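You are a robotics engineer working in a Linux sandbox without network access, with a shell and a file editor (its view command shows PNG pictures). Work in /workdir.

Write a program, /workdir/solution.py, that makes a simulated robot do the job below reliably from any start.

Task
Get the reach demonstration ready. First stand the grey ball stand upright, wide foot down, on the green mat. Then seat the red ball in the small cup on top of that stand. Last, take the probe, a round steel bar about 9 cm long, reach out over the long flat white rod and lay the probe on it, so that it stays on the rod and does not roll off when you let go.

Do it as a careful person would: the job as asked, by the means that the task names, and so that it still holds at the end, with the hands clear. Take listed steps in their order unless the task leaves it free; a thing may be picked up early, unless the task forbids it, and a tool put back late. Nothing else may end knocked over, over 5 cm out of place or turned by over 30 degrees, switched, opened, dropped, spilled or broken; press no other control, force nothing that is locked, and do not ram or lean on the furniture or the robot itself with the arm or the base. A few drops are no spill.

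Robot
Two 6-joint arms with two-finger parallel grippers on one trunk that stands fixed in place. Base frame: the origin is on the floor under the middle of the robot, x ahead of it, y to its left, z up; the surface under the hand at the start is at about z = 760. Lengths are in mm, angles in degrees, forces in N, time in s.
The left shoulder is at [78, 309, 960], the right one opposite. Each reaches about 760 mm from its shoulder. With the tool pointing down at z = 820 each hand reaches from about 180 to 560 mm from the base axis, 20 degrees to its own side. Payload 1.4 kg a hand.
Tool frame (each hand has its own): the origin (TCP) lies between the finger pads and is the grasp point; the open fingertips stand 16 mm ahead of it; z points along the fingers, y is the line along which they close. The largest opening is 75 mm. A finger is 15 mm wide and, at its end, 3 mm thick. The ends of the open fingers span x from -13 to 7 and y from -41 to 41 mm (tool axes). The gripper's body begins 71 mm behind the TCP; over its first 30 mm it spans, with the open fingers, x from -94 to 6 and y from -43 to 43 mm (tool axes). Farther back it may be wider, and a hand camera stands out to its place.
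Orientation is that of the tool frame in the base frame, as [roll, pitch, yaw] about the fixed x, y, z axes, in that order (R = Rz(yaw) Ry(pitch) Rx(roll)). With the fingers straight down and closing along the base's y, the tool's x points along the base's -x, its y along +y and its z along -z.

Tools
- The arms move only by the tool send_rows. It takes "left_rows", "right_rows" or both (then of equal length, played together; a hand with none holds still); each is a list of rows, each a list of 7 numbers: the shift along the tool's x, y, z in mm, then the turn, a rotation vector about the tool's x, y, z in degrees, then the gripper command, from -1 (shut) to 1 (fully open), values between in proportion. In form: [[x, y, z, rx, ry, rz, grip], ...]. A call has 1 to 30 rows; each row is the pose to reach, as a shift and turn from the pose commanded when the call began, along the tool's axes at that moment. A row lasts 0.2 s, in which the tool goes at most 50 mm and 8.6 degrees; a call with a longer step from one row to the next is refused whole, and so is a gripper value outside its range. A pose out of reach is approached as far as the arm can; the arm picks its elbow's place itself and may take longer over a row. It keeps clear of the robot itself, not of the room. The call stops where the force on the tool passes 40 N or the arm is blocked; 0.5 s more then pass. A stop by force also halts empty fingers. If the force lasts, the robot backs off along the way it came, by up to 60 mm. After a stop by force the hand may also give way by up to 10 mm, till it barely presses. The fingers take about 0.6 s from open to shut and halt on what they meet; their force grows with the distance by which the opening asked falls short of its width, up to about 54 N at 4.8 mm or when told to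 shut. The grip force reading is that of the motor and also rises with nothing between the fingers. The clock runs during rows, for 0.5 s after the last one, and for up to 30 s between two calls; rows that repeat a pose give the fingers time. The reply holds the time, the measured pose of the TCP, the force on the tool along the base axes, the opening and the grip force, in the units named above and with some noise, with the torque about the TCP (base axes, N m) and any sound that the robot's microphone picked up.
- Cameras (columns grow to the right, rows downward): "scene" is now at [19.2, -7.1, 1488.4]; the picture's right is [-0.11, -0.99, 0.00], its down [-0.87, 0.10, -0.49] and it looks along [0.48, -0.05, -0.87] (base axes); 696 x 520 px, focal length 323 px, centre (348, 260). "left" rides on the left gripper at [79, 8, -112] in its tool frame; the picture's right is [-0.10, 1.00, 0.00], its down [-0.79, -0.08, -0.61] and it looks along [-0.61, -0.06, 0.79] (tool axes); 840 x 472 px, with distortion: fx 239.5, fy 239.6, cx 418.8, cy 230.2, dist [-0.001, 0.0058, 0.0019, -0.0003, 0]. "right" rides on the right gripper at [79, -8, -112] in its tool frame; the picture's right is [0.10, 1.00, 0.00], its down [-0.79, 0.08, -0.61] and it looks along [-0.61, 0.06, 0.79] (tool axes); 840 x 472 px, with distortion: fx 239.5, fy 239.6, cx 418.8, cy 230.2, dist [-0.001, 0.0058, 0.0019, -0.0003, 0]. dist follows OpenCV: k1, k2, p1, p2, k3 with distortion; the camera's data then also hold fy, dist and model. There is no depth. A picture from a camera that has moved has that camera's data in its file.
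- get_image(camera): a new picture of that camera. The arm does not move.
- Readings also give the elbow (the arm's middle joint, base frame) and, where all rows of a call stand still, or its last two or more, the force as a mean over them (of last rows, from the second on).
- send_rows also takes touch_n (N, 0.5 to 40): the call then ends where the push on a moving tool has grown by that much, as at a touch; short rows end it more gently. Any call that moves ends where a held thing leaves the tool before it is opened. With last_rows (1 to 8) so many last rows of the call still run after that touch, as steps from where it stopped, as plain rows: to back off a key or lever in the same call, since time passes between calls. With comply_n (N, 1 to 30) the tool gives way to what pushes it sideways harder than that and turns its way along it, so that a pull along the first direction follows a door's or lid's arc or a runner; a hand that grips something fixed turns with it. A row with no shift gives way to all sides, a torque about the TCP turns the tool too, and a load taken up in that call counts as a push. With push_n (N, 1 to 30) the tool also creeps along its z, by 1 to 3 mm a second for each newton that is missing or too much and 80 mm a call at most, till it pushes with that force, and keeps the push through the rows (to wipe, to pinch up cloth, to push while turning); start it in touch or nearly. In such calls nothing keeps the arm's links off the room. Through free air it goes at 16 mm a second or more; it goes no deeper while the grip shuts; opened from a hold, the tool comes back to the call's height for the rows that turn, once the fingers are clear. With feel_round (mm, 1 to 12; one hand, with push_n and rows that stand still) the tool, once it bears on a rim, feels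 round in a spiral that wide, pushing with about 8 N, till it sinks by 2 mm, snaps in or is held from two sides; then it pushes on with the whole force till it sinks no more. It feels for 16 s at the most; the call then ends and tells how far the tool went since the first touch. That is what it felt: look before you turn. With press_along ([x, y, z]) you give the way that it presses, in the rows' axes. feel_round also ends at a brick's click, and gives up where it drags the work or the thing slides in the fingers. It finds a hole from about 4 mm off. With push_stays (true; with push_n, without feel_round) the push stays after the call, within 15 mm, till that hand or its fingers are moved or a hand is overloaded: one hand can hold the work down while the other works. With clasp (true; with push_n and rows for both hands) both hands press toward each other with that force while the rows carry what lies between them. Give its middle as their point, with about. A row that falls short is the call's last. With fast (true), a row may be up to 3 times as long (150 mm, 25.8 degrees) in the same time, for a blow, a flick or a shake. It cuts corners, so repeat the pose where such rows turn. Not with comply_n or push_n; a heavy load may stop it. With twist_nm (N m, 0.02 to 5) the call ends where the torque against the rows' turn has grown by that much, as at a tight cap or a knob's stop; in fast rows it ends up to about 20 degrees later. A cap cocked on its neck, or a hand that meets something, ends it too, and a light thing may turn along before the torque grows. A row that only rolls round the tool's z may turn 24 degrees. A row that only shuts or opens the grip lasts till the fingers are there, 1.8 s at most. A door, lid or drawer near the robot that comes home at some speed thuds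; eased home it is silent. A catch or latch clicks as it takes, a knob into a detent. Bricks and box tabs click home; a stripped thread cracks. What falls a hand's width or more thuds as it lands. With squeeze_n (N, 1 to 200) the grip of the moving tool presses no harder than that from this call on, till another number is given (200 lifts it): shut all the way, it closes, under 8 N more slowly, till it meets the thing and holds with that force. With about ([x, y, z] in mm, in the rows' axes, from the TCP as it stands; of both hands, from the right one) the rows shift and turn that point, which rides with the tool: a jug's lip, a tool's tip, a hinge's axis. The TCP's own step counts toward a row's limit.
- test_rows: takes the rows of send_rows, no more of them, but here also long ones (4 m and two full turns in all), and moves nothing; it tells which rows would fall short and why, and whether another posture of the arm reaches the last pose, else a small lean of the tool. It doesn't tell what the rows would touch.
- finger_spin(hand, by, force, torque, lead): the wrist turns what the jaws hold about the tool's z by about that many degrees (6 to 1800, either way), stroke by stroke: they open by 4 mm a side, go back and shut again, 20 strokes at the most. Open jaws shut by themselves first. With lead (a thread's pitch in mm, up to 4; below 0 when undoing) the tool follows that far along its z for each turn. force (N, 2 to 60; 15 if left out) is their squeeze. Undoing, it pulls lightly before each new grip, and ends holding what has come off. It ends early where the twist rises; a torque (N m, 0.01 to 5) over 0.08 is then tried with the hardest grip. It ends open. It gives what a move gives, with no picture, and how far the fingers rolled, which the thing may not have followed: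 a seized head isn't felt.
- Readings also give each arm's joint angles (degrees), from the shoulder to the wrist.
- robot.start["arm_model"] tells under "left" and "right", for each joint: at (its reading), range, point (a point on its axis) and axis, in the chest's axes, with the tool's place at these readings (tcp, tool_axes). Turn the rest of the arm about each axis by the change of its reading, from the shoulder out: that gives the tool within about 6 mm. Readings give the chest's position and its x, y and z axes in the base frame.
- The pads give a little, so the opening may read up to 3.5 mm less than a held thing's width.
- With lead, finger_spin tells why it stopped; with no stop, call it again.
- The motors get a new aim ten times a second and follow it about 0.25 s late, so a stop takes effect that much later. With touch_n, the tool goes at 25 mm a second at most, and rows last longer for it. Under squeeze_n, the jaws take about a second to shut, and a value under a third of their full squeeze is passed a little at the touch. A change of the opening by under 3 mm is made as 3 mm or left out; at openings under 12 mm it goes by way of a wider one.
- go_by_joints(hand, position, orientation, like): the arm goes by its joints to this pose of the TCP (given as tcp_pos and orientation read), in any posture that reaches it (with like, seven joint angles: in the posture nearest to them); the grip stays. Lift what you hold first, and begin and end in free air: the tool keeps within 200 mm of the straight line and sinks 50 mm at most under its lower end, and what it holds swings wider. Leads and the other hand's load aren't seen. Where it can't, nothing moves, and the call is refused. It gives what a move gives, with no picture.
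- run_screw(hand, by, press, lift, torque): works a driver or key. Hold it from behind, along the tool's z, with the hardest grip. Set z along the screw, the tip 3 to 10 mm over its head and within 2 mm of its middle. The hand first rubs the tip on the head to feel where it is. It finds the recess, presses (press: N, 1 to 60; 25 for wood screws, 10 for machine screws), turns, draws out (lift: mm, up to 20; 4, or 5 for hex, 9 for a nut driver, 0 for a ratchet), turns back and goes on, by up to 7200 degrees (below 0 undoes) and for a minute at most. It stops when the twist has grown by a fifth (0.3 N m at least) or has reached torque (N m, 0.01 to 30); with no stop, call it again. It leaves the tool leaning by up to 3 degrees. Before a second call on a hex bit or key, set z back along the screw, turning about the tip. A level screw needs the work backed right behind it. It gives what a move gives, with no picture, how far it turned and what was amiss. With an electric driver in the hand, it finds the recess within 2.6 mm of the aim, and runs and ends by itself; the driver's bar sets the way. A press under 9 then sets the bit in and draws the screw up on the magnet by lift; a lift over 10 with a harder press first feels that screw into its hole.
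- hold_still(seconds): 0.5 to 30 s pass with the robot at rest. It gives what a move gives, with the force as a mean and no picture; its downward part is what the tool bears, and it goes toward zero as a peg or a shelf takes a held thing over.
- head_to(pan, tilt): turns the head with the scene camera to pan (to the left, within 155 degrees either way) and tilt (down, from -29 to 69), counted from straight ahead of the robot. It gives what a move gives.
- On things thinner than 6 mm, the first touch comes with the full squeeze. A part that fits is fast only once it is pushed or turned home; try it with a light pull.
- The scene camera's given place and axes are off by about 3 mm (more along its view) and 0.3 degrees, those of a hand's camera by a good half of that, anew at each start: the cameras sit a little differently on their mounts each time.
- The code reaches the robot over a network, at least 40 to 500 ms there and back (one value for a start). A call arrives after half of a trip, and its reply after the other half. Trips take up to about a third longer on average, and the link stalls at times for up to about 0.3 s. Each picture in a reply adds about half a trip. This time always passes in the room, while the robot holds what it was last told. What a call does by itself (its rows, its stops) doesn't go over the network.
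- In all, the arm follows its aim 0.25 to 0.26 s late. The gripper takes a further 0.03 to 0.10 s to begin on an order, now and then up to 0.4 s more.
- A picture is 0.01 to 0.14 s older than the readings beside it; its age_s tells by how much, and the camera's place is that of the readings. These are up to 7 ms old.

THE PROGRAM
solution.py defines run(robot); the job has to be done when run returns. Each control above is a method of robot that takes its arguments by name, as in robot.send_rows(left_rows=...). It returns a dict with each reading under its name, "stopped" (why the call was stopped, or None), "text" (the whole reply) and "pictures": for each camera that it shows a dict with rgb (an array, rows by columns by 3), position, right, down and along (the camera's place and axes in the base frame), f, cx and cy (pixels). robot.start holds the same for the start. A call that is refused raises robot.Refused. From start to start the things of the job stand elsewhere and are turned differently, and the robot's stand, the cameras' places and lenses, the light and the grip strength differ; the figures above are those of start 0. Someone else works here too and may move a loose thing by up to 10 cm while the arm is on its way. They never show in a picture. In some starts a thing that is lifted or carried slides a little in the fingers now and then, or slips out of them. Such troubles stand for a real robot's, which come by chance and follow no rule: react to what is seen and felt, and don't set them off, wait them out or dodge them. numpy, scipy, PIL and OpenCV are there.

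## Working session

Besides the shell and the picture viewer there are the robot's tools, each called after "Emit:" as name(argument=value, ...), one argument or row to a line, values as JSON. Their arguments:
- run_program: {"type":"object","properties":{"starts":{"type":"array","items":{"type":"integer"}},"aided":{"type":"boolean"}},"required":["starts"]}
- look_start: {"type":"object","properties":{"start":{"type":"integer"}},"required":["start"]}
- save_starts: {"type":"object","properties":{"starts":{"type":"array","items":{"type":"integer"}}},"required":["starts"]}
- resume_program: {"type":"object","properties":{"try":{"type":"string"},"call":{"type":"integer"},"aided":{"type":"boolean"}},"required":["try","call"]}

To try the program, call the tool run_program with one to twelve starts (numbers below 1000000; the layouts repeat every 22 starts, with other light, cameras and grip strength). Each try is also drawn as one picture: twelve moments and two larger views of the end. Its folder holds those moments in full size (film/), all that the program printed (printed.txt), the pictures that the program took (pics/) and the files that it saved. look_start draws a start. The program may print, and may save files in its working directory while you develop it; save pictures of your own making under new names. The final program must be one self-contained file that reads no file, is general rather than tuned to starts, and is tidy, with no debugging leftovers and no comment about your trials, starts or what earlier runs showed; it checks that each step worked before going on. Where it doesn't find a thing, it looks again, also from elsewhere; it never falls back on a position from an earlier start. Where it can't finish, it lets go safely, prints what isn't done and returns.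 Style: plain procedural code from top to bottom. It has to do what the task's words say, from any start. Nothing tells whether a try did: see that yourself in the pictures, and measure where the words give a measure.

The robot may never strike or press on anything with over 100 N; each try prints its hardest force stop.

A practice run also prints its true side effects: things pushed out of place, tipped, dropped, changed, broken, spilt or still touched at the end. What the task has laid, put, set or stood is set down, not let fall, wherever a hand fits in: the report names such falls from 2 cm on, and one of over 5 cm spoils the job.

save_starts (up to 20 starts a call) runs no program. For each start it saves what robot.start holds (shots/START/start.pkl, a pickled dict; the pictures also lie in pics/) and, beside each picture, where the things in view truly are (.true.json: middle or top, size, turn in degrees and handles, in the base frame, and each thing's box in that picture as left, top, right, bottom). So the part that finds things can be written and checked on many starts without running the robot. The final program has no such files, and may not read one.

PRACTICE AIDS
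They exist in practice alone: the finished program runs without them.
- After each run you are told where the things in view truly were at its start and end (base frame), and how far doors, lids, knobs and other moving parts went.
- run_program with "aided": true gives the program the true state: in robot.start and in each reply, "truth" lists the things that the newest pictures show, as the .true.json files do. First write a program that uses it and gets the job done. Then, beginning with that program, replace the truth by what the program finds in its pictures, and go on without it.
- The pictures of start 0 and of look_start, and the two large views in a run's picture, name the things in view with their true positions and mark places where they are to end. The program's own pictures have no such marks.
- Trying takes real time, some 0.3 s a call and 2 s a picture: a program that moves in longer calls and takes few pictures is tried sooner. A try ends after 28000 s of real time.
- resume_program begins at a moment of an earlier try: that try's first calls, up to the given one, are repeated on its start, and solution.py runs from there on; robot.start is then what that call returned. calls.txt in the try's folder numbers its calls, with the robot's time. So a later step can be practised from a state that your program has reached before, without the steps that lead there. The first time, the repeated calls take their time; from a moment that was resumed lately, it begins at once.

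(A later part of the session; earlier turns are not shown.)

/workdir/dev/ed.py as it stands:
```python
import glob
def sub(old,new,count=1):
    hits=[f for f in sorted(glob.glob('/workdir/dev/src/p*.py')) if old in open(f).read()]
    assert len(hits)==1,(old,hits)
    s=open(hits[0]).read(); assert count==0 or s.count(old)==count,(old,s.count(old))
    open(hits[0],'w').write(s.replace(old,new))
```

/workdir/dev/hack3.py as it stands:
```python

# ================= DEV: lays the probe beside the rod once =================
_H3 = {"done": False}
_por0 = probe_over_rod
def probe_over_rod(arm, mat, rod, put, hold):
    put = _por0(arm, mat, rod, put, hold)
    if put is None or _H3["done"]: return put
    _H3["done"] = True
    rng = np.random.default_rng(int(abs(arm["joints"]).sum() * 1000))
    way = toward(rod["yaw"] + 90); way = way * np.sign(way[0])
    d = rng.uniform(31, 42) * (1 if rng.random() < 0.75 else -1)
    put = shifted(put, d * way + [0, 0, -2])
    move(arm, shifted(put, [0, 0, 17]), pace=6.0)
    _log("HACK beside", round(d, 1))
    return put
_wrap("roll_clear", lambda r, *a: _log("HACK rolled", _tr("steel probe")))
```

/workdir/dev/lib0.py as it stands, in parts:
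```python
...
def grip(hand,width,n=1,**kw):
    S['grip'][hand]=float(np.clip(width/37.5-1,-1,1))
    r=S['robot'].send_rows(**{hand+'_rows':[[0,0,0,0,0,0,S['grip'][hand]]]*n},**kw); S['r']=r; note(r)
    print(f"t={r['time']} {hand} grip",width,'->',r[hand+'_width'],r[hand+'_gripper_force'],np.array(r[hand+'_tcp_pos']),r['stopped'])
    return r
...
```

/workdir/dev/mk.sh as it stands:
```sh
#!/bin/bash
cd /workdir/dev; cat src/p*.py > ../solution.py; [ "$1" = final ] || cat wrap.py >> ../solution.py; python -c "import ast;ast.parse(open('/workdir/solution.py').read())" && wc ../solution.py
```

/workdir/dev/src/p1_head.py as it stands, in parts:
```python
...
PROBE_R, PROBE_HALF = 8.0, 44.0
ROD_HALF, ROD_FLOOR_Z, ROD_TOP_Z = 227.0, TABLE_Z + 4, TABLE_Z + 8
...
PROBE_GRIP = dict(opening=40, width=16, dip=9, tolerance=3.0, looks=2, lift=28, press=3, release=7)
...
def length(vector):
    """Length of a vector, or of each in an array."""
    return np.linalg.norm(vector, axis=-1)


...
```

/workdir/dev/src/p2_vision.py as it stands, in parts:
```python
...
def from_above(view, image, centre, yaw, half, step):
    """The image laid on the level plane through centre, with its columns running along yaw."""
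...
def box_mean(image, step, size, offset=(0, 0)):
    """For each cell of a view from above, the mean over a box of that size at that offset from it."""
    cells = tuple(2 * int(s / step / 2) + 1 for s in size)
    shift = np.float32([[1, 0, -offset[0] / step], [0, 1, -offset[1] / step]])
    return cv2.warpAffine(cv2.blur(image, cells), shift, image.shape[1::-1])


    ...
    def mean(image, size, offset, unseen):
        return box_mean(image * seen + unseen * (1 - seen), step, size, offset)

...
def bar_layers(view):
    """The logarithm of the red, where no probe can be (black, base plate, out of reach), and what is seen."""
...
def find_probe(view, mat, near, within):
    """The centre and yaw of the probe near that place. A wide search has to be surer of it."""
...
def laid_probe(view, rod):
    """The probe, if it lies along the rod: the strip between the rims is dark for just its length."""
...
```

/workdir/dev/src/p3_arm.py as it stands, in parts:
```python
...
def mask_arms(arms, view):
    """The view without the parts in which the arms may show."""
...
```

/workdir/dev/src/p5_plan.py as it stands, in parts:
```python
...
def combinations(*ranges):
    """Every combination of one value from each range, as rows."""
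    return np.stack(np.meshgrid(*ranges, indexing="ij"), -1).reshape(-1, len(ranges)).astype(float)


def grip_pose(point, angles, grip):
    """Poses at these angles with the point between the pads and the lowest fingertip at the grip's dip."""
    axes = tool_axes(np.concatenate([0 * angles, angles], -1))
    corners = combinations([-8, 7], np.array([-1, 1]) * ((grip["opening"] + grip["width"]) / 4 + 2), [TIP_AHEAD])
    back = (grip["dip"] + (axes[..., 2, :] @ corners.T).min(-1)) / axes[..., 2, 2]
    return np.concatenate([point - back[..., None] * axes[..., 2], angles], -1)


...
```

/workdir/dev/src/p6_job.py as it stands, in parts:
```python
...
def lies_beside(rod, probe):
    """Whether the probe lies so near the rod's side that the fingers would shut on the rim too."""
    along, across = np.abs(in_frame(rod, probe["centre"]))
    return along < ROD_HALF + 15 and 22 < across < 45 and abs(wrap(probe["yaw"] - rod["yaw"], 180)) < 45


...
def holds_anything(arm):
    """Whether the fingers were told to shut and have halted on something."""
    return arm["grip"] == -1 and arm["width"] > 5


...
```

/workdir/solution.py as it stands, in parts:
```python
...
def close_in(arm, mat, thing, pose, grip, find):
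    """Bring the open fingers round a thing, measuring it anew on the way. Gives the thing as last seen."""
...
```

```bash
cd /workdir; grep -h "  move" runs/01[0-9]*/out.txt runs/020*/out.txt | awk '{w=$NF; if (w<32) print w}' | sort -n | uniq -c | awk '{printf "%s:%s ", $2, $1}'; echo; cd dev; python - <<'E'
from ed import sub
sub('''    """The probe, if it lies along the rod: the strip between the rims is dark for just its length."""
    centre = np.r_[rod["centre"][:2], ROD_FLOOR_Z + PROBE_R / 2]
    flat, place = from_above(view, bar_layers(view), centre, rod["yaw"], (ROD_HALF + 40, 12), 2.0)
    level = flat[..., 0].mean(0, keepdims=True)
    middle = np.maximum(*(box_mean(level, 2.0, (26, 0), (s, 0)) for s in (-26, 26)))
    ends = np.minimum(*(box_mean(level, 2.0, (16, 0), (s, 0)) for s in (-62, 62)))
    darker = (ends - np.maximum(middle, box_mean(level, 2.0, (26, 0))))[0, 40:-40]
    return {"centre": place(6, 40 + darker.argmax()), "yaw": rod["yaw"]} if darker.max() > 0.13 else None
''','''    """The probe, if it lies along the rod: for just its length, the rod's floor is darker than the table beside it."""
    centre = np.r_[rod["centre"][:2], ROD_FLOOR_Z + PROBE_R / 2]
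    flat, place = from_above(view, bar_layers(view), centre, rod["yaw"], (ROD_HALF + 40, 36), 2.0)
    floor, beside = flat[12:-12].mean(0), np.maximum(flat[:3].mean(0), flat[-3:].mean(0))
    level, seen = (floor - beside)[None, :, 0], flat[..., 2].min(0, keepdims=True)
    middle = np.max([box_mean(level, 2.0, (26, 0), (s, 0)) for s in (-26, 0, 26)], 0)
    ends = np.minimum(*(box_mean(level, 2.0, (16, 0), (s, 0)) for s in (-62, 62)))
    darker = ((ends - middle) * (box_mean(seen, 2.0, (140, 0)) > 0.99))[0, 40:-40]
    return {"centre": place(18, 40 + darker.argmax()), "yaw": rod["yaw"]} if darker.max() > 0.09 else None
''')
sub('''    if scene["rod"]:
        scene["probe"] = scene["probe"] or laid_probe(view, scene["rod"])
    scene["probe"] = scene["probe"] or find_probe(mask_arms(arms, view), mat, middle, 450)
''','''    view = mask_arms(arms, view)
    if scene["rod"]:
        scene["probe"] = scene["probe"] or laid_probe(view, scene["rod"])
    scene["probe"] = scene["probe"] or find_probe(view, mat, middle, 450)
''')
sub("22 < across < 45", "22 < across < 52")
sub('''    """Whether the fingers have halted at about the width of the thing that this grip is for."""
    return holds_anything(arm) and -7 < arm["width"] - grip["width"] < 3''',
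'''    """Whether the fingers have halted on the thing that this grip is for, and on nothing more. The pads give a little."""
    return holds_anything(arm) and 0.3 < grip["width"] - arm["width"] < 7''')
sub("width=24, dip=16, tolerance=3.0, looks=5, lift=18, press=4, release=51", "width=26, dip=16, tolerance=3.0, looks=5, lift=18, press=4, release=49")
sub("dict(PROBE_GRIP, dip=-2, tolerance=2.0)", "dict(PROBE_GRIP, dip=-6, tolerance=2.0)")
sub("40 * np.sign(way @ across) * way", "45 * np.sign(way @ across) * way")
sub('''    pitches, both_ways = range(-20, 50, 5), np.array([0, 180])
    takes = grip_pose(probe["centre"], combinations(probe["yaw"] + both_ways, pitches, range(-24, 25, 4)), PROBE_GRIP)
''','''    pitches, both_ways = range(-20, 50, 5), np.array([0, 180])
    rolls = [0] if lies_beside(rod, probe) else range(-24, 25, 4)
    takes = grip_pose(probe["centre"], combinations(probe["yaw"] + both_ways, pitches, rolls), PROBE_GRIP)
''')
E
awk 'length>120' src/*.py; grep -n "24: " hack*.py
```

```text
0.0:29 14.6:16 14.7:62 14.8:100 14.9:106 15.0:151 15.1:11 15.2:6 15.8:1 16.0:12 16.1:18 16.3:17 16.4:11 16.5:2 21.1:3 21.4:2 21.9:5 22.0:5 22.4:4 22.6:10 22.7:8 22.8:16 22.9:22 23.0:115 23.1:114 23.2:68 23.3:3 23.4:13 23.6:1 24.0:12 24.1:102 24.2:63 24.3:45 24.4:9 24.5:8 25.5:1 
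    """Whether the fingers have halted on the thing that this grip is for, and on nothing more. The pads give a little."""
hack.py:7:    name = {24: "stand", 25: "ball", 16: "probe"}[grip["width"]]
```

```bash
cd /workdir; grep -E -B3 -A3 "w (25.5|15.8)$" runs/01[0-9]*/out.txt runs/020*/out.txt | cut -c1-170; cd dev; python - <<'E'
from ed import sub
sub('''    """Whether the fingers have halted on the thing that this grip is for, and on nothing more. The pads give a little."""''',
'''    """Whether the fingers hold this grip's thing and nothing more: as the pads give, they read just under its width."""''')
E
awk 'length>120' src/*.py; sed -i 's/{24: "stand"/{26: "stand"/' hack.py; ./mk.sh; cat hack3.py >> ../solution.py
```

```text
runs/016_start28/out.txt-  71.6 look#16 left True err [-12.9  11.   -2.1   0.8   2.3  -0.8   0.5] sd [0.6 0.4 0.6] at [379.3 154.4 806.9 -30.1  15.1   0.2]
runs/016_start28/out.txt-  71.6  stand#16 [379.5 154.9 760.9] lean [ 0.  -1.6] 0.56 vs [ 0.4 -0.1 -1.1]
runs/016_start28/out.txt-  73.3   open 0 -> 24.4 [377.3 154.6 806.5 -30.1  14.8  -0.2]
runs/016_start28/out.txt:  75.0   move True [377.3 154.6 824.5 -30.1  14.8  -0.2] miss [-1.9  1.3 -1.6] w 25.5
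runs/016_start28/out.txt-  79.8   move True [448.9 -11.6 820.7 -30.   14.8  -0.2] miss [-0.4  0.3 -1.7] w 24.1
runs/016_start28/out.txt-  79.8 look#17 left True err [-8.8 15.5 -5.2  1.2  2.5 -0.9  0.2] sd [0.1 0.1 0.2] at [452.6  -6.8 815.8 -30.1  14.4   0. ]
runs/016_start28/out.txt-  81.6   move True [448.9 -11.6 815.7 -30.   14.8  -0.2] miss [0.9 1.5 1. ] w 24.1
--
runs/020_start51/out.txt- 184.3   move True [534.9 -55.1 777.6 114.    5.   -8. ] miss [-1.2 -1.5  2.8] w 40.1
runs/020_start51/out.txt- 191.5   settle False miss [-1.7 -0.7  2.6] lead [ 0.7  2.2  0.5 -5.3  2.   1.3]
runs/020_start51/out.txt- 192.5   open 0 -> 14.8 [529.2 -57.5 778.8 113.9   4.8  -6.6]
runs/020_start51/out.txt: 194.5   move True [529.2 -57.5 806.8 113.9   4.8  -6.6] miss [-0.6 -1.  -3.3] w 15.8
runs/020_start51/out.txt- 195.3 STOP send_rows stopped in row 1 right hand: the held thing left the tool; the commanded pose is now the measured one 75.0 0.0
runs/020_start51/out.txt- 195.3   move False [354.1  47.9 811.6  92.8   4.8   0. ] miss [ 174.5 -106.9   -7.1] w 0.0
runs/020_start51/out.txt- 205.0   open 75.0 -> 74.5 [ 272.1 -190.7  999.5   27.     0.1    0.3]
 1428  9336 70991 ../solution.py
```

Emit:
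run_program(
  starts=[52,54,44,46,48,49],
  aided=true,
)

```text
start 52: the program ran to its end; ended at 584 s after 338 calls; force stops 0; side effects: none; picture: runs/021_start52/film.png
truly, at the start (base frame, mm): grey ball stand middle [389.0, 300.0, 793.0], turned -90.0 degrees; green grid mat middle [636.0, 160.0, 761.0], turned -90.0 degrees; red ball middle [451.0, 226.0, 775.0], turned 36.0 degrees; ball stand cup top [387.0, 300.0, 819.0], turned -90.0 degrees; steel probe middle [556.0, -83.0, 768.0], turned 109.0 degrees; white rod middle [303.0, 133.0, 764.0], turned 84.0 degrees; paper letter x middle [498.0, 387.0, 762.0], turned -90.0 degrees; esc key middle [407.0, -299.0, 793.0], slid to -0.0 (shut 0.0, open 3.0); grave key middle [387.0, -309.0, 791.0], slid to -0.0 (shut 0.0, open 3.0); media web key middle [435.0, -290.0, 793.0], slid to -0.0 (shut 0.0, open 1.0); tab key middle [372.0, -322.0, 790.0], slid to -0.0 (shut 0.0, open 3.0); caps key middle [356.0, -332.0, 788.0], slid to -0.0 (shut 0.0, open 3.0); one key middle [396.0, -326.0, 791.0], slid to -0.0 (shut 0.0, open 3.0); media mail key middle [443.0, -307.0, 793.0], slid to -0.0 (shut 0.0, open 1.0); ctrl key middle [321.0, -347.0, 785.0], slid to -0.0 (shut 0.0, open 3.0); shift key middle [342.0, -345.0, 787.0], slid to -0.0 (shut 0.0, open 3.0)
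truly, at the end (base frame, mm): grey ball stand middle [567.0, 253.0, 794.0], turned -90.0 degrees; green grid mat middle [636.0, 160.0, 761.0], turned -90.0 degrees; red ball middle [567.0, 253.0, 834.0], turned 36.0 degrees; ball stand cup top [567.0, 253.0, 820.0], turned -90.0 degrees; steel probe middle [232.0, 115.0, 768.0], turned 80.0 degrees; white rod middle [269.0, 132.0, 764.0], turned 79.0 degrees; alt key middle [344.0, -392.0, 785.0], slid to -0.0 (shut 0.0, open 3.0); fn key middle [333.0, -371.0, 785.0], slid to -0.0 (shut 0.0, open 3.0); ctrl key middle [321.0, -347.0, 785.0], slid to -0.0 (shut 0.0, open 3.0); space key middle [379.0, -462.0, 785.0], slid to -0.0 (shut 0.0, open 3.0); letter x key middle [364.0, -390.0, 787.0], slid to -0.0 (shut 0.0, open 3.0); letter c key middle [373.0, -407.0, 787.0], slid to -0.0 (shut 0.0, open 3.0); letter z key middle [355.0, -373.0, 787.0], slid to -0.0 (shut 0.0, open 3.0); letter v key middle [381.0, -424.0, 787.0], slid to -0.0 (shut 0.0, open 3.0); letter b key middle [390.0, -441.0, 787.0], slid to -0.0 (shut 0.0, open 3.0); shift key middle [342.0, -345.0, 787.0], slid to -0.0 (shut 0.0, open 3.0)
truly, parts that move: esc key slides from 0 (shut) to 3 (open) mm: -0 at the start, -0 to -0 on the way, -0 at the end; grave key slides from 0 (shut) to 3 (open) mm: -0 at the start, -0 to -0 on the way, -0 at the end; media web key slides from 0 (shut) to 1 (open) mm: -0 at the start, -0 to -0 on the way, -0 at the end; tab key slides from 0 (shut) to 3 (open) mm: -0 at the start, -0 to -0 on the way, -0 at the end; caps key slides from 0 (shut) to 3 (open) mm: -0 at the start, -0 to -0 on the way, -0 at the end; one key slides from 0 (shut) to 3 (open) mm: -0 at the start, -0 to -0 on the way, -0 at the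 end; media mail key slides from 0 (shut) to 1 (open) mm: -0 at the start, -0 to -0 on the way, -0 at the end; ctrl key slides from 0 (shut) to 3 (open) mm: -0 at the start, -0 to -0 on the way, -0 at the end
Not done: probe on the rod
t 583.8 pics 66 tries 14 stops 0

start 54: the program ran to its end; ended at 327 s after 211 calls; force stops 0; side effects: none; picture: runs/021_start54/film.png
truly, at the start (base frame, mm): grey ball stand middle [389.0, 200.0, 793.0], turned -90.0 degrees; green grid mat middle [636.0, 60.0, 761.0], turned -90.0 degrees; red ball middle [547.0, 8.0, 775.0], turned 127.0 degrees; ball stand cup top [387.0, 200.0, 819.0], turned -90.0 degrees; steel probe middle [488.0, -207.0, 768.0], turned 156.0 degrees; white rod middle [292.0, -39.0, 764.0], turned 96.0 degrees; esc key middle [407.0, -399.0, 793.0], slid to -0.0 (shut 0.0, open 3.0); paper letter x middle [497.0, 287.0, 762.0], turned -90.0 degrees; grave key middle [387.0, -409.0, 791.0], slid to -0.0 (shut 0.0, open 3.0); blue cube middle [520.0, 650.0, 775.0], turned -79.0 degrees; media web key middle [435.0, -390.0, 793.0], slid to -0.0 (shut 0.0, open 1.0); tab key middle [372.0, -422.0, 790.0], slid to -0.0 (shut 0.0, open 3.0); caps key middle [356.0, -432.0, 788.0], slid to -0.0 (shut 0.0, open 3.0); one key middle [396.0, -426.0, 791.0], slid to -0.0 (shut 0.0, open 3.0); media mail key middle [444.0, -407.0, 793.0], slid to -0.0 (shut 0.0, open 1.0); ctrl key middle [322.0, -447.0, 785.0], slid to -0.0 (shut 0.0, open 3.0)
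truly, at the end (base frame, mm): grey ball stand middle [538.0, 156.0, 794.0], turned -90.0 degrees; green grid mat middle [636.0, 60.0, 761.0], turned -90.0 degrees; red ball middle [538.0, 156.0, 834.0], turned -173.0 degrees; ball stand cup top [538.0, 156.0, 820.0], turned -90.0 degrees; steel probe middle [290.0, -42.0, 770.0], turned -84.0 degrees; white rod middle [292.0, -39.0, 764.0], turned 96.0 degrees; ctrl key middle [322.0, -447.0, 785.0], slid to -0.0 (shut 0.0, open 3.0); fn key middle [333.0, -471.0, 785.0], slid to -0.0 (shut 0.0, open 3.0); alt key middle [344.0, -492.0, 785.0], slid to -0.0 (shut 0.0, open 3.0); shift key middle [342.0, -445.0, 787.0], slid to -0.0 (shut 0.0, open 3.0); letter z key middle [356.0, -473.0, 787.0], slid to -0.0 (shut 0.0, open 3.0); letter x key middle [364.0, -490.0, 787.0], slid to -0.0 (shut 0.0, open 3.0); caps key middle [356.0, -432.0, 788.0], slid to -0.0 (shut 0.0, open 3.0); letter c key middle [373.0, -507.0, 787.0], slid to -0.0 (shut 0.0, open 3.0); letter a key middle [368.0, -456.0, 788.0], slid to -0.0 (shut 0.0, open 3.0); letter s key middle [377.0, -473.0, 788.0], slid to -0.0 (shut 0.0, open 3.0)
truly, parts that move: esc key slides from 0 (shut) to 3 (open) mm: -0 at the start, -0 to -0 on the way, -0 at the end; grave key slides from 0 (shut) to 3 (open) mm: -0 at the start, -0 to -0 on the way, -0 at the end; media web key slides from 0 (shut) to 1 (open) mm: -0 at the start, -0 to -0 on the way, -0 at the end; tab key slides from 0 (shut) to 3 (open) mm: -0 at the start, -0 to -0 on the way, -0 at the end; caps key slides from 0 (shut) to 3 (open) mm: -0 at the start, -0 to -0 on the way, -0 at the end; one key slides from 0 (shut) to 3 (open) mm: -0 at the start, -0 to -0 on the way, -0 at the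 end; media mail key slides from 0 (shut) to 1 (open) mm: -0 at the start, -0 to -0 on the way, -0 at the end; ctrl key slides from 0 (shut) to 3 (open) mm: -0 at the start, -0 to -0 on the way, -0 at the end
Done: stand on the mat, ball in the cup, probe on the rod
t 326.3 pics 48 tries 5 stops 0

start 44: the program ran to its end; ended at 318 s after 194 calls; force stops 0; side effects: none; picture: runs/021_start44/film.png
truly, at the start (base frame, mm): grey ball stand middle [439.0, 100.0, 793.0], turned -90.0 degrees; green grid mat middle [686.0, -40.0, 761.0], turned -90.0 degrees; red ball middle [586.0, 14.0, 775.0], turned -124.0 degrees; ball stand cup top [437.0, 100.0, 819.0], turned -90.0 degrees; steel probe middle [539.0, -324.0, 768.0], turned -43.0 degrees; white rod middle [317.0, -149.0, 764.0], turned 99.0 degrees; blue cube middle [570.0, 550.0, 775.0], turned -79.0 degrees; yellow cube middle [590.0, 605.0, 775.0], turned -88.0 degrees; red cube middle [570.0, 660.0, 775.0], turned -97.0 degrees; yellow ball middle [653.0, 430.0, 777.0], turned -90.0 degrees; black ball tray middle [650.0, 430.0, 771.0], turned -86.0 degrees; paper letter x middle [548.0, 187.0, 762.0], turned -90.0 degrees; yellow wiping cloth middle [297.0, 818.0, 761.0], its own corners [[166.0, 935.0, 761.0], [178.0, 696.0, 762.0], [420.0, 706.0, 761.0], [408.0, 945.0, 761.0]], 100% lying open; blue ball middle [661.0, 390.0, 777.0], turned -90.0 degrees; esc key middle [457.0, -499.0, 793.0], slid to -0.0 (shut 0.0, open 3.0); grave key middle [437.0, -509.0, 791.0], slid to -0.0 (shut 0.0, open 3.0)
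truly, at the end (base frame, mm): grey ball stand middle [510.0, -97.0, 794.0], turned -105.0 degrees; green grid mat middle [686.0, -40.0, 761.0], turned -90.0 degrees; red ball middle [510.0, -97.0, 834.0], turned -168.0 degrees; ball stand cup top [510.0, -97.0, 820.0], turned -105.0 degrees; steel probe middle [306.0, -125.0, 770.0], turned -81.0 degrees; white rod middle [316.0, -149.0, 764.0], turned 99.0 degrees; ctrl key middle [371.0, -547.0, 785.0], slid to -0.0 (shut 0.0, open 3.0); fn key middle [383.0, -571.0, 785.0], slid to -0.0 (shut 0.0, open 3.0); shift key middle [392.0, -545.0, 787.0], slid to -0.0 (shut 0.0, open 3.0); caps key middle [406.0, -532.0, 788.0], slid to -0.0 (shut 0.0, open 3.0); alt key middle [394.0, -592.0, 785.0], slid to -0.0 (shut 0.0, open 3.0); letter z key middle [405.0, -573.0, 787.0], slid to -0.0 (shut 0.0, open 3.0); tab key middle [422.0, -522.0, 790.0], slid to -0.0 (shut 0.0, open 3.0); letter a key middle [418.0, -556.0, 788.0], slid to -0.0 (shut 0.0, open 3.0); letter x key middle [414.0, -590.0, 787.0], slid to -0.0 (shut 0.0, open 3.0); letter s key middle [427.0, -573.0, 788.0], slid to -0.0 (shut 0.0, open 3.0)
truly, parts that move: esc key slides from 0 (shut) to 3 (open) mm: -0 at the start, -0 to -0 on the way, -0 at the end; grave key slides from 0 (shut) to 3 (open) mm: -0 at the start, -0 to -0 on the way, -0 at the end; media web key slides from 0 (shut) to 1 (open) mm: -0 at the start, -0 to -0 on the way, -0 at the end; tab key slides from 0 (shut) to 3 (open) mm: -0 at the start, -0 to -0 on the way, -0 at the end; ctrl key slides from 0 (shut) to 3 (open) mm: -0 at the start, -0 to -0 on the way, -0 at the end; fn key slides from 0 (shut) to 3 (open) mm: -0 at the start, -0 to -0 on the way, -0 at the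 end; shift key slides from 0 (shut) to 3 (open) mm: -0 at the start, -0 to -0 on the way, -0 at the end; caps key slides from 0 (shut) to 3 (open) mm: -0 at the start, -0 to -0 on the way, -0 at the end
Done: stand on the mat, ball in the cup, probe on the rod
t 318.1 pics 42 tries 5 stops 0

start 46: the program ran to its end; ended at 357 s after 206 calls; force stops 0; side effects: none; picture: runs/021_start46/film.png
truly, at the start (base frame, mm): grey ball stand middle [439.0, 100.0, 793.0], turned -90.0 degrees; green grid mat middle [686.0, -40.0, 761.0], turned -90.0 degrees; red ball middle [591.0, 70.0, 775.0], turned -172.0 degrees; ball stand cup top [437.0, 100.0, 819.0], turned -90.0 degrees; steel probe middle [658.0, -302.0, 768.0], turned 60.0 degrees; white rod middle [307.0, -132.0, 764.0], turned -100.0 degrees; blue cube middle [570.0, 550.0, 775.0], turned -79.0 degrees; yellow cube middle [590.0, 605.0, 775.0], turned -88.0 degrees; red cube middle [570.0, 660.0, 775.0], turned -97.0 degrees; yellow wiping cloth middle [297.0, 818.0, 761.0], its own corners [[166.0, 935.0, 761.0], [178.0, 696.0, 762.0], [420.0, 706.0, 761.0], [408.0, 945.0, 761.0]], 100% lying open; esc key middle [457.0, -499.0, 793.0], slid to -0.0 (shut 0.0, open 3.0); yellow ball middle [653.0, 430.0, 777.0], turned -90.0 degrees; grave key middle [437.0, -509.0, 791.0], slid to -0.0 (shut 0.0, open 3.0); media web key middle [485.0, -490.0, 793.0], slid to -0.0 (shut 0.0, open 1.0); black ball tray middle [650.0, 430.0, 771.0], turned -86.0 degrees; paper letter x middle [548.0, 187.0, 762.0], turned -90.0 degrees
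truly, at the end (base frame, mm): grey ball stand middle [519.0, -36.0, 794.0], turned -104.0 degrees; green grid mat middle [686.0, -40.0, 761.0], turned -90.0 degrees; red ball middle [519.0, -36.0, 834.0], turned -159.0 degrees; ball stand cup top [519.0, -36.0, 820.0], turned -104.0 degrees; steel probe middle [307.0, -95.0, 770.0], turned 81.0 degrees; white rod middle [301.0, -131.0, 764.0], turned -99.0 degrees; ctrl key middle [371.0, -547.0, 785.0], slid to -0.0 (shut 0.0, open 3.0); fn key middle [383.0, -571.0, 785.0], slid to -0.0 (shut 0.0, open 3.0); shift key middle [392.0, -545.0, 787.0], slid to -0.0 (shut 0.0, open 3.0); caps key middle [406.0, -532.0, 788.0], slid to -0.0 (shut 0.0, open 3.0); alt key middle [394.0, -592.0, 785.0], slid to -0.0 (shut 0.0, open 3.0); letter z key middle [405.0, -573.0, 787.0], slid to -0.0 (shut 0.0, open 3.0); letter a key middle [418.0, -556.0, 788.0], slid to -0.0 (shut 0.0, open 3.0); tab key middle [422.0, -522.0, 790.0], slid to -0.0 (shut 0.0, open 3.0); letter x key middle [414.0, -590.0, 787.0], slid to -0.0 (shut 0.0, open 3.0); letter s key middle [427.0, -573.0, 788.0], slid to -0.0 (shut 0.0, open 3.0)
truly, parts that move: esc key slides from 0 (shut) to 3 (open) mm: -0 at the start, -0 to -0 on the way, -0 at the end; grave key slides from 0 (shut) to 3 (open) mm: -0 at the start, -0 to -0 on the way, -0 at the end; media web key slides from 0 (shut) to 1 (open) mm: -0 at the start, -0 to -0 on the way, -0 at the end; tab key slides from 0 (shut) to 3 (open) mm: -0 at the start, -0 to -0 on the way, -0 at the end; caps key slides from 0 (shut) to 3 (open) mm: -0 at the start, -0 to -0 on the way, -0 at the end; one key slides from 0 (shut) to 3 (open) mm: -0 at the start, -0 to -0 on the way, -0 at the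 end; media mail key slides from 0 (shut) to 1 (open) mm: -0 at the start, -0 to -0 on the way, -0 at the end; ctrl key slides from 0 (shut) to 3 (open) mm: -0 at the start, -0 to -0 on the way, -0 at the end
Done: stand on the mat, ball in the cup, probe on the rod
t 356.8 pics 43 tries 5 stops 0

start 48: the program ran to its end; ended at 422 s after 232 calls; force stops 0; side effects: none; picture: runs/021_start48/film.png
truly, at the start (base frame, mm): grey ball stand middle [389.0, 150.0, 793.0], turned -90.0 degrees; green grid mat middle [636.0, 10.0, 761.0], turned -90.0 degrees; red ball middle [444.0, -5.0, 775.0], turned 84.0 degrees; ball stand cup top [387.0, 150.0, 819.0], turned -90.0 degrees; steel probe middle [572.0, -315.0, 768.0], turned 168.0 degrees; white rod middle [235.0, -3.0, 764.0], turned -104.0 degrees; paper letter x middle [498.0, 237.0, 762.0], turned -90.0 degrees; esc key middle [407.0, -449.0, 793.0], slid to -0.0 (shut 0.0, open 3.0); media web key middle [435.0, -440.0, 793.0], slid to -0.0 (shut 0.0, open 1.0); grave key middle [387.0, -459.0, 791.0], slid to -0.0 (shut 0.0, open 3.0); tab key middle [372.0, -472.0, 790.0], slid to -0.0 (shut 0.0, open 3.0); media mail key middle [443.0, -457.0, 793.0], slid to -0.0 (shut 0.0, open 1.0); aluminium profile post middle [678.0, -164.0, 840.0], turned -88.0 degrees; caps key middle [356.0, -482.0, 788.0], slid to -0.0 (shut 0.0, open 3.0); one key middle [396.0, -476.0, 791.0], slid to -0.0 (shut 0.0, open 3.0); shift key middle [342.0, -495.0, 787.0], slid to -0.0 (shut 0.0, open 3.0)
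truly, at the end (base frame, mm): grey ball stand middle [496.0, 106.0, 794.0], turned -90.0 degrees; green grid mat middle [636.0, 10.0, 761.0], turned -90.0 degrees; red ball middle [496.0, 106.0, 834.0], turned 83.0 degrees; ball stand cup top [496.0, 106.0, 820.0], turned -90.0 degrees; steel probe middle [248.0, 93.0, 770.0], turned -102.0 degrees; white rod middle [229.0, -2.0, 764.0], turned -102.0 degrees; ctrl key middle [321.0, -497.0, 785.0], slid to -0.0 (shut 0.0, open 3.0); fn key middle [333.0, -521.0, 785.0], slid to -0.0 (shut 0.0, open 3.0); shift key middle [342.0, -495.0, 787.0], slid to -0.0 (shut 0.0, open 3.0); alt key middle [344.0, -542.0, 785.0], slid to -0.0 (shut 0.0, open 3.0); caps key middle [356.0, -482.0, 788.0], slid to -0.0 (shut 0.0, open 3.0); letter z key middle [355.0, -523.0, 787.0], slid to -0.0 (shut 0.0, open 3.0); letter a key middle [368.0, -506.0, 788.0], slid to -0.0 (shut 0.0, open 3.0); letter x key middle [364.0, -540.0, 787.0], slid to -0.0 (shut 0.0, open 3.0); tab key middle [372.0, -472.0, 790.0], slid to -0.0 (shut 0.0, open 3.0); letter s key middle [377.0, -523.0, 788.0], slid to -0.0 (shut 0.0, open 3.0)
truly, parts that move: esc key slides from 0 (shut) to 3 (open) mm: -0 at the start, -0 to -0 on the way, -0 at the end; media web key slides from 0 (shut) to 1 (open) mm: -0 at the start, -0 to -0 on the way, -0 at the end; grave key slides from 0 (shut) to 3 (open) mm: -0 at the start, -0 to -0 on the way, -0 at the end; tab key slides from 0 (shut) to 3 (open) mm: -0 at the start, -0 to -0 on the way, -0 at the end; media mail key slides from 0 (shut) to 1 (open) mm: -0 at the start, -0 to -0 on the way, -0 at the end; caps key slides from 0 (shut) to 3 (open) mm: -0 at the start, -0 to -0 on the way, -0 at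 the end; one key slides from 0 (shut) to 3 (open) mm: -0 at the start, -0 to -0 on the way, -0 at the end; shift key slides from 0 (shut) to 3 (open) mm: -0 at the start, -0 to -0 on the way, -0 at the end
Done: stand on the mat, ball in the cup, probe on the rod
t 421.3 pics 49 tries 6 stops 1

start 49: the program ran to its end; ended at 319 s after 228 calls; force stops 0; side effects: none; picture: runs/021_start49/film.png
truly, at the start (base frame, mm): grey ball stand middle [389.0, 150.0, 793.0], turned -90.0 degrees; green grid mat middle [636.0, 10.0, 761.0], turned -90.0 degrees; red ball middle [510.0, -9.0, 775.0], turned 76.0 degrees; ball stand cup top [387.0, 150.0, 819.0], turned -90.0 degrees; steel probe middle [565.0, -261.0, 768.0], turned 125.0 degrees; white rod middle [293.0, -118.0, 764.0], turned 88.0 degrees; paper letter x middle [498.0, 237.0, 762.0], turned -90.0 degrees; esc key middle [407.0, -449.0, 793.0], slid to -0.0 (shut 0.0, open 3.0); media web key middle [435.0, -440.0, 793.0], slid to -0.0 (shut 0.0, open 1.0); grave key middle [387.0, -459.0, 791.0], slid to -0.0 (shut 0.0, open 3.0); tab key middle [372.0, -472.0, 790.0], slid to -0.0 (shut 0.0, open 3.0); media mail key middle [443.0, -457.0, 793.0], slid to -0.0 (shut 0.0, open 1.0); caps key middle [356.0, -482.0, 788.0], slid to -0.0 (shut 0.0, open 3.0); one key middle [396.0, -476.0, 791.0], slid to -0.0 (shut 0.0, open 3.0); shift key middle [342.0, -495.0, 787.0], slid to -0.0 (shut 0.0, open 3.0); ctrl key middle [321.0, -497.0, 785.0], slid to -0.0 (shut 0.0, open 3.0)
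truly, at the end (base frame, mm): grey ball stand middle [462.0, 94.0, 794.0], turned -71.0 degrees; green grid mat middle [636.0, 10.0, 761.0], turned -90.0 degrees; red ball middle [462.0, 94.0, 834.0], turned 76.0 degrees; ball stand cup top [462.0, 94.0, 820.0], turned -71.0 degrees; steel probe middle [285.0, -122.0, 770.0], turned -92.0 degrees; white rod middle [286.0, -118.0, 764.0], turned 88.0 degrees; ctrl key middle [321.0, -497.0, 785.0], slid to -0.0 (shut 0.0, open 3.0); fn key middle [333.0, -521.0, 785.0], slid to -0.0 (shut 0.0, open 3.0); shift key middle [342.0, -495.0, 787.0], slid to -0.0 (shut 0.0, open 3.0); alt key middle [344.0, -542.0, 785.0], slid to -0.0 (shut 0.0, open 3.0); letter z key middle [355.0, -523.0, 787.0], slid to -0.0 (shut 0.0, open 3.0); caps key middle [356.0, -482.0, 788.0], slid to -0.0 (shut 0.0, open 3.0); letter a key middle [368.0, -506.0, 788.0], slid to -0.0 (shut 0.0, open 3.0); letter x key middle [364.0, -540.0, 787.0], slid to -0.0 (shut 0.0, open 3.0); tab key middle [372.0, -472.0, 790.0], slid to -0.0 (shut 0.0, open 3.0); letter s key middle [377.0, -523.0, 788.0], slid to -0.0 (shut 0.0, open 3.0)
truly, parts that move: esc key slides from 0 (shut) to 3 (open) mm: -0 at the start, -0 to -0 on the way, -0 at the end; media web key slides from 0 (shut) to 1 (open) mm: -0 at the start, -0 to -0 on the way, -0 at the end; grave key slides from 0 (shut) to 3 (open) mm: -0 at the start, -0 to -0 on the way, -0 at the end; tab key slides from 0 (shut) to 3 (open) mm: -0 at the start, -0 to -0 on the way, -0 at the end; media mail key slides from 0 (shut) to 1 (open) mm: -0 at the start, -0 to -0 on the way, -0 at the end; caps key slides from 0 (shut) to 3 (open) mm: -0 at the start, -0 to -0 on the way, -0 at the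 end; one key slides from 0 (shut) to 3 (open) mm: -0 at the start, -0 to -0 on the way, -0 at the end; shift key slides from 0 (shut) to 3 (open) mm: -0 at the start, -0 to -0 on the way, -0 at the end
Done: stand on the mat, ball in the cup, probe on the rod
t 319.2 pics 52 tries 6 stops 0
```

```bash
cd /workdir; awk '/HACK beside/{f=1} f' runs/021_start52/out.txt | grep -v -E "stand#|seated|mat \[|open 75|laid F|open 40" | cut -c1-150 | head -70; grep -h -E "HACK|MOVED" runs/021_start{54,44,46,48,49}/out.txt
```

```text
 186.9 HACK beside -32.7
 188.2   move True [262.5 108.9 786.9  84.7   4.8   0. ] miss [-1.5 -2.9 -4.1] w 14.9
 191.9   settle True miss [-1.2 -0.6 -0.1] lead [ 0.  -1.5 -0.6 -0.7 -0.3  0.3]
 193.7   move True [262.5 108.9 776.9  84.7   4.8   0. ] miss [-0.2 -2.1  1. ] w 14.9
 193.7   settle True miss [-0.2 -2.1  1. ] lead [-0.3  1.2  1.  -3.8  0.3 -0.7]
 194.7 MOVED white rod [303.0 133.0 764.0] [308.0 133.0 764.0]
 194.7   open 23 -> 23.1 [262.7 108.2 777.7  84.5   4.7   0.3]
 197.7   move True [262.5 100.8 867.4  84.5   4.7   0.3] miss [-0.5 -0.1 -2.8] w 23.1
 204.8  rod#32 [303.7 132.2 766. ] 85.6 1.02 vs [1.1 0.7] 0.6
 204.8  probe#32 [267.4 113.4 768. ] 86.0 0.47 vs [4.3 1.  0. ] 2.0
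 204.8 CHOOSE right [267.3 112.  776.   86.   10.    0. ] [303.6 130.8 780.   85.6  10.    0. ]
 212.8   move True [266.2  96.4 864.6  86.   10.    0. ] miss [-0.4  1.  -2.4] w 75.0
 213.8 look#33 right True err [  2.7 -21.   -8.4  -1.3   4.6   0.7  -1.3] sd [0.3 0.4 0.7] at [265.3  98.4 862.3  85.9  10.1   0.3]
 213.8  probe#33 [262.6 110.7 768. ] 84.0 0.34 vs [-0.4 -1.7  0. ] 0.0
 216.3   move True [261.4  98.9 835.3  84.   10.    0. ] miss [-1.2 -2.3 -3.2] w 39.9
 218.7   settle True miss [1.3 0.2 0. ] lead [-0.1  0.8 -1.4  0.3  0.8  1.4]
 218.7 look#34 right True err [  1.9 -20.8  -8.8  -1.2   4.6   0.7  -1.2] sd [0.3 0.3 0.6] at [261.9  99.3 834.9  83.9  10.    0. ]
 218.7  probe#34 [265.4  78.4 768. ] 112.0 0.23 vs [  2.4 -34.    0. ] 28.0
 218.7 HACK rolled [268. 112. 768.]
 228.9  rod#35 [303.6 131.  766. ] 85.6 1.0 vs [2.4 0.7] 0.6
 228.9  probe#35 [267.4 113.4 768. ] 86.0 0.48 vs [4.3 1.  0. ] 2.0
 228.9 CHOOSE left [267.4 113.4 775.  266.    0.    0. ] [303.6 131.  779.  265.6   0.    0. ]
 238.0   move True [267.4 113.4 865.  266.    0.    0. ] miss [-1.6  0.7 -1.9] w 75.0
 239.0 look#36 left True err [-20.3  -8.4   8.3   0.8  -6.3  -0.6   0.5] sd [2.1 2.7 2.9] at [253.3 105.4 862.5 -94.2  -0.   -0.7]
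 239.0  probe#36 [254.7 118.8 768. ] 88.0 0.52 vs [-8.3  6.4  0. ] 4.0
 241.5   move True [254.7 118.8 835.  268.    0.    0. ] miss [-0.5  1.2 -1.2] w 39.9
 241.5   settle True miss [-0.5  1.2 -1.2] lead [ 0.3  0.5  1.3 -2.1  1.2  1.2]
 241.5 look#37 left True err [-21.3  -8.8   7.4   0.7  -6.2  -0.5   0.4] sd [2.2 3.  2.8] at [253.3 119.6 832.9 -92.1  -0.4  -0.4]
 241.5  probe#37 [255.5 117.4 768. ] 84.0 0.52 vs [-7.6  5.   0. ] 0.0
 244.6   move True [255.5 117.4 790.  264.    0.    0. ] miss [-1.   1.8 -0.3] w 39.9
 245.8   settle True miss [-0.5 -0.5 -0.4] lead [-0.6 -0.7  0.4 -1.  -0.7 -2.6]
 251.3 MOVED white rod [308.0 133.0 764.0] [267.0 132.0 764.0]
 251.3   move True [210.1 120.  789.6 -95.9   0.1   0.1] miss [ 2.1 -1.6  0.5] w 39.9
 251.3 HACK rolled [236. 116. 768.]
 261.8  rod#38 [262.4 133.4 766. ] 79.2 0.94 vs [-0.9 -0.9] 0.2
 261.8  probe#38 [234.  116.8 768. ] 80.0 0.6 vs [3.  0.5 0. ] 1.0
 261.8 CHOOSE left [234.3 118.3 776.1  80.  -10.    0. ] [268.3 164.3 780.1  79.2 -10.    0. ]
 275.2   move True [237.  133.7 864.8  80.  -10.    0. ] miss [0.6 0.4 0.7] w 75.0
 276.2 look#39 left True err [-6.8 -9.9  5.8  1.  -6.5  0.   0.4] sd [0.4 0.4 0.6] at [252.4 132.6 864.5  80.3  -9.6  -0.7]
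 276.2  probe#39 [228.5 116.6 768. ] 80.0 0.58 vs [-2.5  0.2  0. ] 1.0
 278.9   move True [230.6 128.3 835.5  80.  -10.    0. ] miss [-2.1  0.7 -1.6] w 39.9
 280.1   settle True miss [-0.5 -0.6 -0. ] lead [-0.6 -0.7  0.7 -1.2 -0.5  1.4]
 280.1 look#40 left True err [ -6.4 -11.2   5.7   1.   -6.5   0.2   0.5] sd [0.4 0.3 0.5] at [230.5 126.4 835.3  80.2 -10.    0. ]
 280.1  probe#40 [228.7 117.8 768. ] 82.0 0.58 vs [-2.3  1.4  0. ] 3.0
 283.2   move True [229.3 121.8 791.1  82.  -10.    0. ] miss [-2.7  1.4 -1.6] w 39.9
 284.4   settle True miss [ 0.9 -0.5  0.4] lead [-0.6 -0.8 -0.2 -1.7  0.6  0.5]
 288.6   move True [185.9 129.2 791.6  82.   -9.9  -0.1] miss [13.5 -3.7  1.3] w 39.9
 288.6 HACK rolled [236. 115. 768.]
 304.3  rod#41 [262.2 132.2 766. ] 79.2 0.95 vs [ 0.4 -0.8] 0.2
 304.3  probe#41 [234.  116.8 768. ] 80.0 0.6 vs [3.  1.5 0. ] 1.0
 304.3 CHOOSE right [233.9 116.2 775.5  80.    5.    0. ] [250.8  72.6 779.5  79.2   5.    0. ]
 312.3   move True [232.6 108.5 865.2  80.    5.    0. ] miss [-0.7 -0.9 -1.3] w 75.0
 313.3 look#42 right True err [  3.9 -21.1  -8.   -1.2   4.6   0.6  -1.4] sd [0.4 0.4 0.7] at [234.  107.9 863.7  79.9   4.7   0.1]
 313.3  probe#42 [228.6 113.5 768. ] 82.0 0.52 vs [-2.4 -1.9  0. ] 3.0
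 315.8   move True [227.8 107.7 835.4  82.    5.    0. ] miss [-1.4 -0.1 -0.7] w 39.9
 315.8   settle True miss [-1.4 -0.1 -0.7] lead [ 0.5  0.9  1.1 -1.5  0.8  2.5]
 315.8 look#43 right True err [  4.7 -21.9  -8.1  -1.2   4.6   0.5  -1.4] sd [0.4 0.4 0.6] at [227.2 106.8 834.6  81.7   4.8   0.1]
 315.8  probe#43 [228.6 113.5 768. ] 80.0 0.45 vs [-2.4 -1.9  0. ] 1.0
 318.9   move True [228.3 111.6 790.5  80.    5.    0. ] miss [-0.  -1.7 -0.6] w 39.9
 321.3   settle True miss [ 0.1 -0.3 -0. ] lead [ 0.4 -1.3  0.9 -2.8  1.1  0.5]
 323.7   move True [184.  119.1 790.5  80.1   4.6   0.1] miss [34.6 -6.9 -1.8] w 39.9
 323.7 HACK rolled [236. 115. 768.]
 326.7   move True [217.8 105.5 878.5  80.3   4.3   0.2] miss [34.8 -6.6 -0.2] w 39.9
 333.7  rod#44 [262.2 132.2 766. ] 79.2 0.94 vs [ 0.4 -0.8] 0.2
 333.7  probe#44 [234.  116.8 768. ] 80.0 0.59 vs [3.  1.5 0. ] 1.0
 333.7 CHOOSE left [234.3 118.3 776.1  80.  -10.    0. ] [262.4 133.6 780.1  79.2 -10.    0. ]
 346.1   move True [237.  133.7 864.8  80.  -10.    0. ] miss [1.  0.7 1.4] w 75.0
 347.1 look#45 left True err [ -6.3 -10.4   5.5   1.   -6.5   0.2   0.5] sd [0.3 0.4 0.6] at [238.  134.9 866.3  79.8 -10.1  -0.4]
 347.1  probe#45 [228.8 118.4 768. ] 82.0 0.61 vs [-2.2  3.   0. ] 3.0
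 349.9   move True [230.5 130.1 835.5  82.  -10.    0. ] miss [-1.5  0.8 -1.6] w 39.9
 216.5 HACK beside -36.7
 256.8 HACK rolled [230. -52. 768.]
 201.8 HACK beside 38.3
 247.4 HACK rolled [ 392. -176.  768.]
 238.1 HACK beside 31.3
 246.7 MOVED white rod [305.0 -132.0 764.0] [300.0 -131.0 764.0]
 284.1 HACK rolled [ 373. -110.  768.]
 253.6 HACK beside 33.0
 263.5 MOVED white rod [235.0 -3.0 764.0] [229.0 -2.0 764.0]
 303.4 HACK rolled [308.  43. 768.]
 221.0 HACK beside 32.4
 227.1 MOVED white rod [292.0 -118.0 764.0] [286.0 -118.0 764.0]
 261.1 HACK rolled [ 346. -117.  768.]
```

```bash
cd /workdir/dev; python - <<'E'
from ed import sub
sub('''    """Roll the probe away from the rod's side, with a fingertip that passes just over the rim."""
    if close_in(arm, mat, probe, pose, dict(PROBE_GRIP, dip=-6, tolerance=2.0), find_probe):
''','''    """Roll the probe away from the rod's side with a fingertip, if its height is sure enough to pass over the rim."""
    arrived = close_in(arm, mat, probe, pose, dict(PROBE_GRIP, dip=-6, tolerance=2.0), find_probe)
    if arrived and np.sqrt(arm["doubt"][2, 2]) < 1.3:
''')
E
awk 'length>120' src/*.py; ./mk.sh final; cd ..; python -m pyflakes solution.py 2>&1 | head; grep -n -E "open\(|pickle|print\(|truth|DEV|import " solution.py; cp solution.py dev/final_022.py
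```

```text
 1365  8779 66336 ../solution.py
python3.13: No module named pyflakes
10:import cv2
11:import numpy as np
12:from scipy import ndimage
13:from scipy.spatial.transform import Rotation
1337:            print("Nothing is done: the green mat was not found.")
1351:                print("Not found:", ", ".join(missing))
1362:        print("The robot refused a call:", refusal)
1365:    print("Not done: " + ", ".join(left) if left else "Done: " + ", ".join(STEPS))
```

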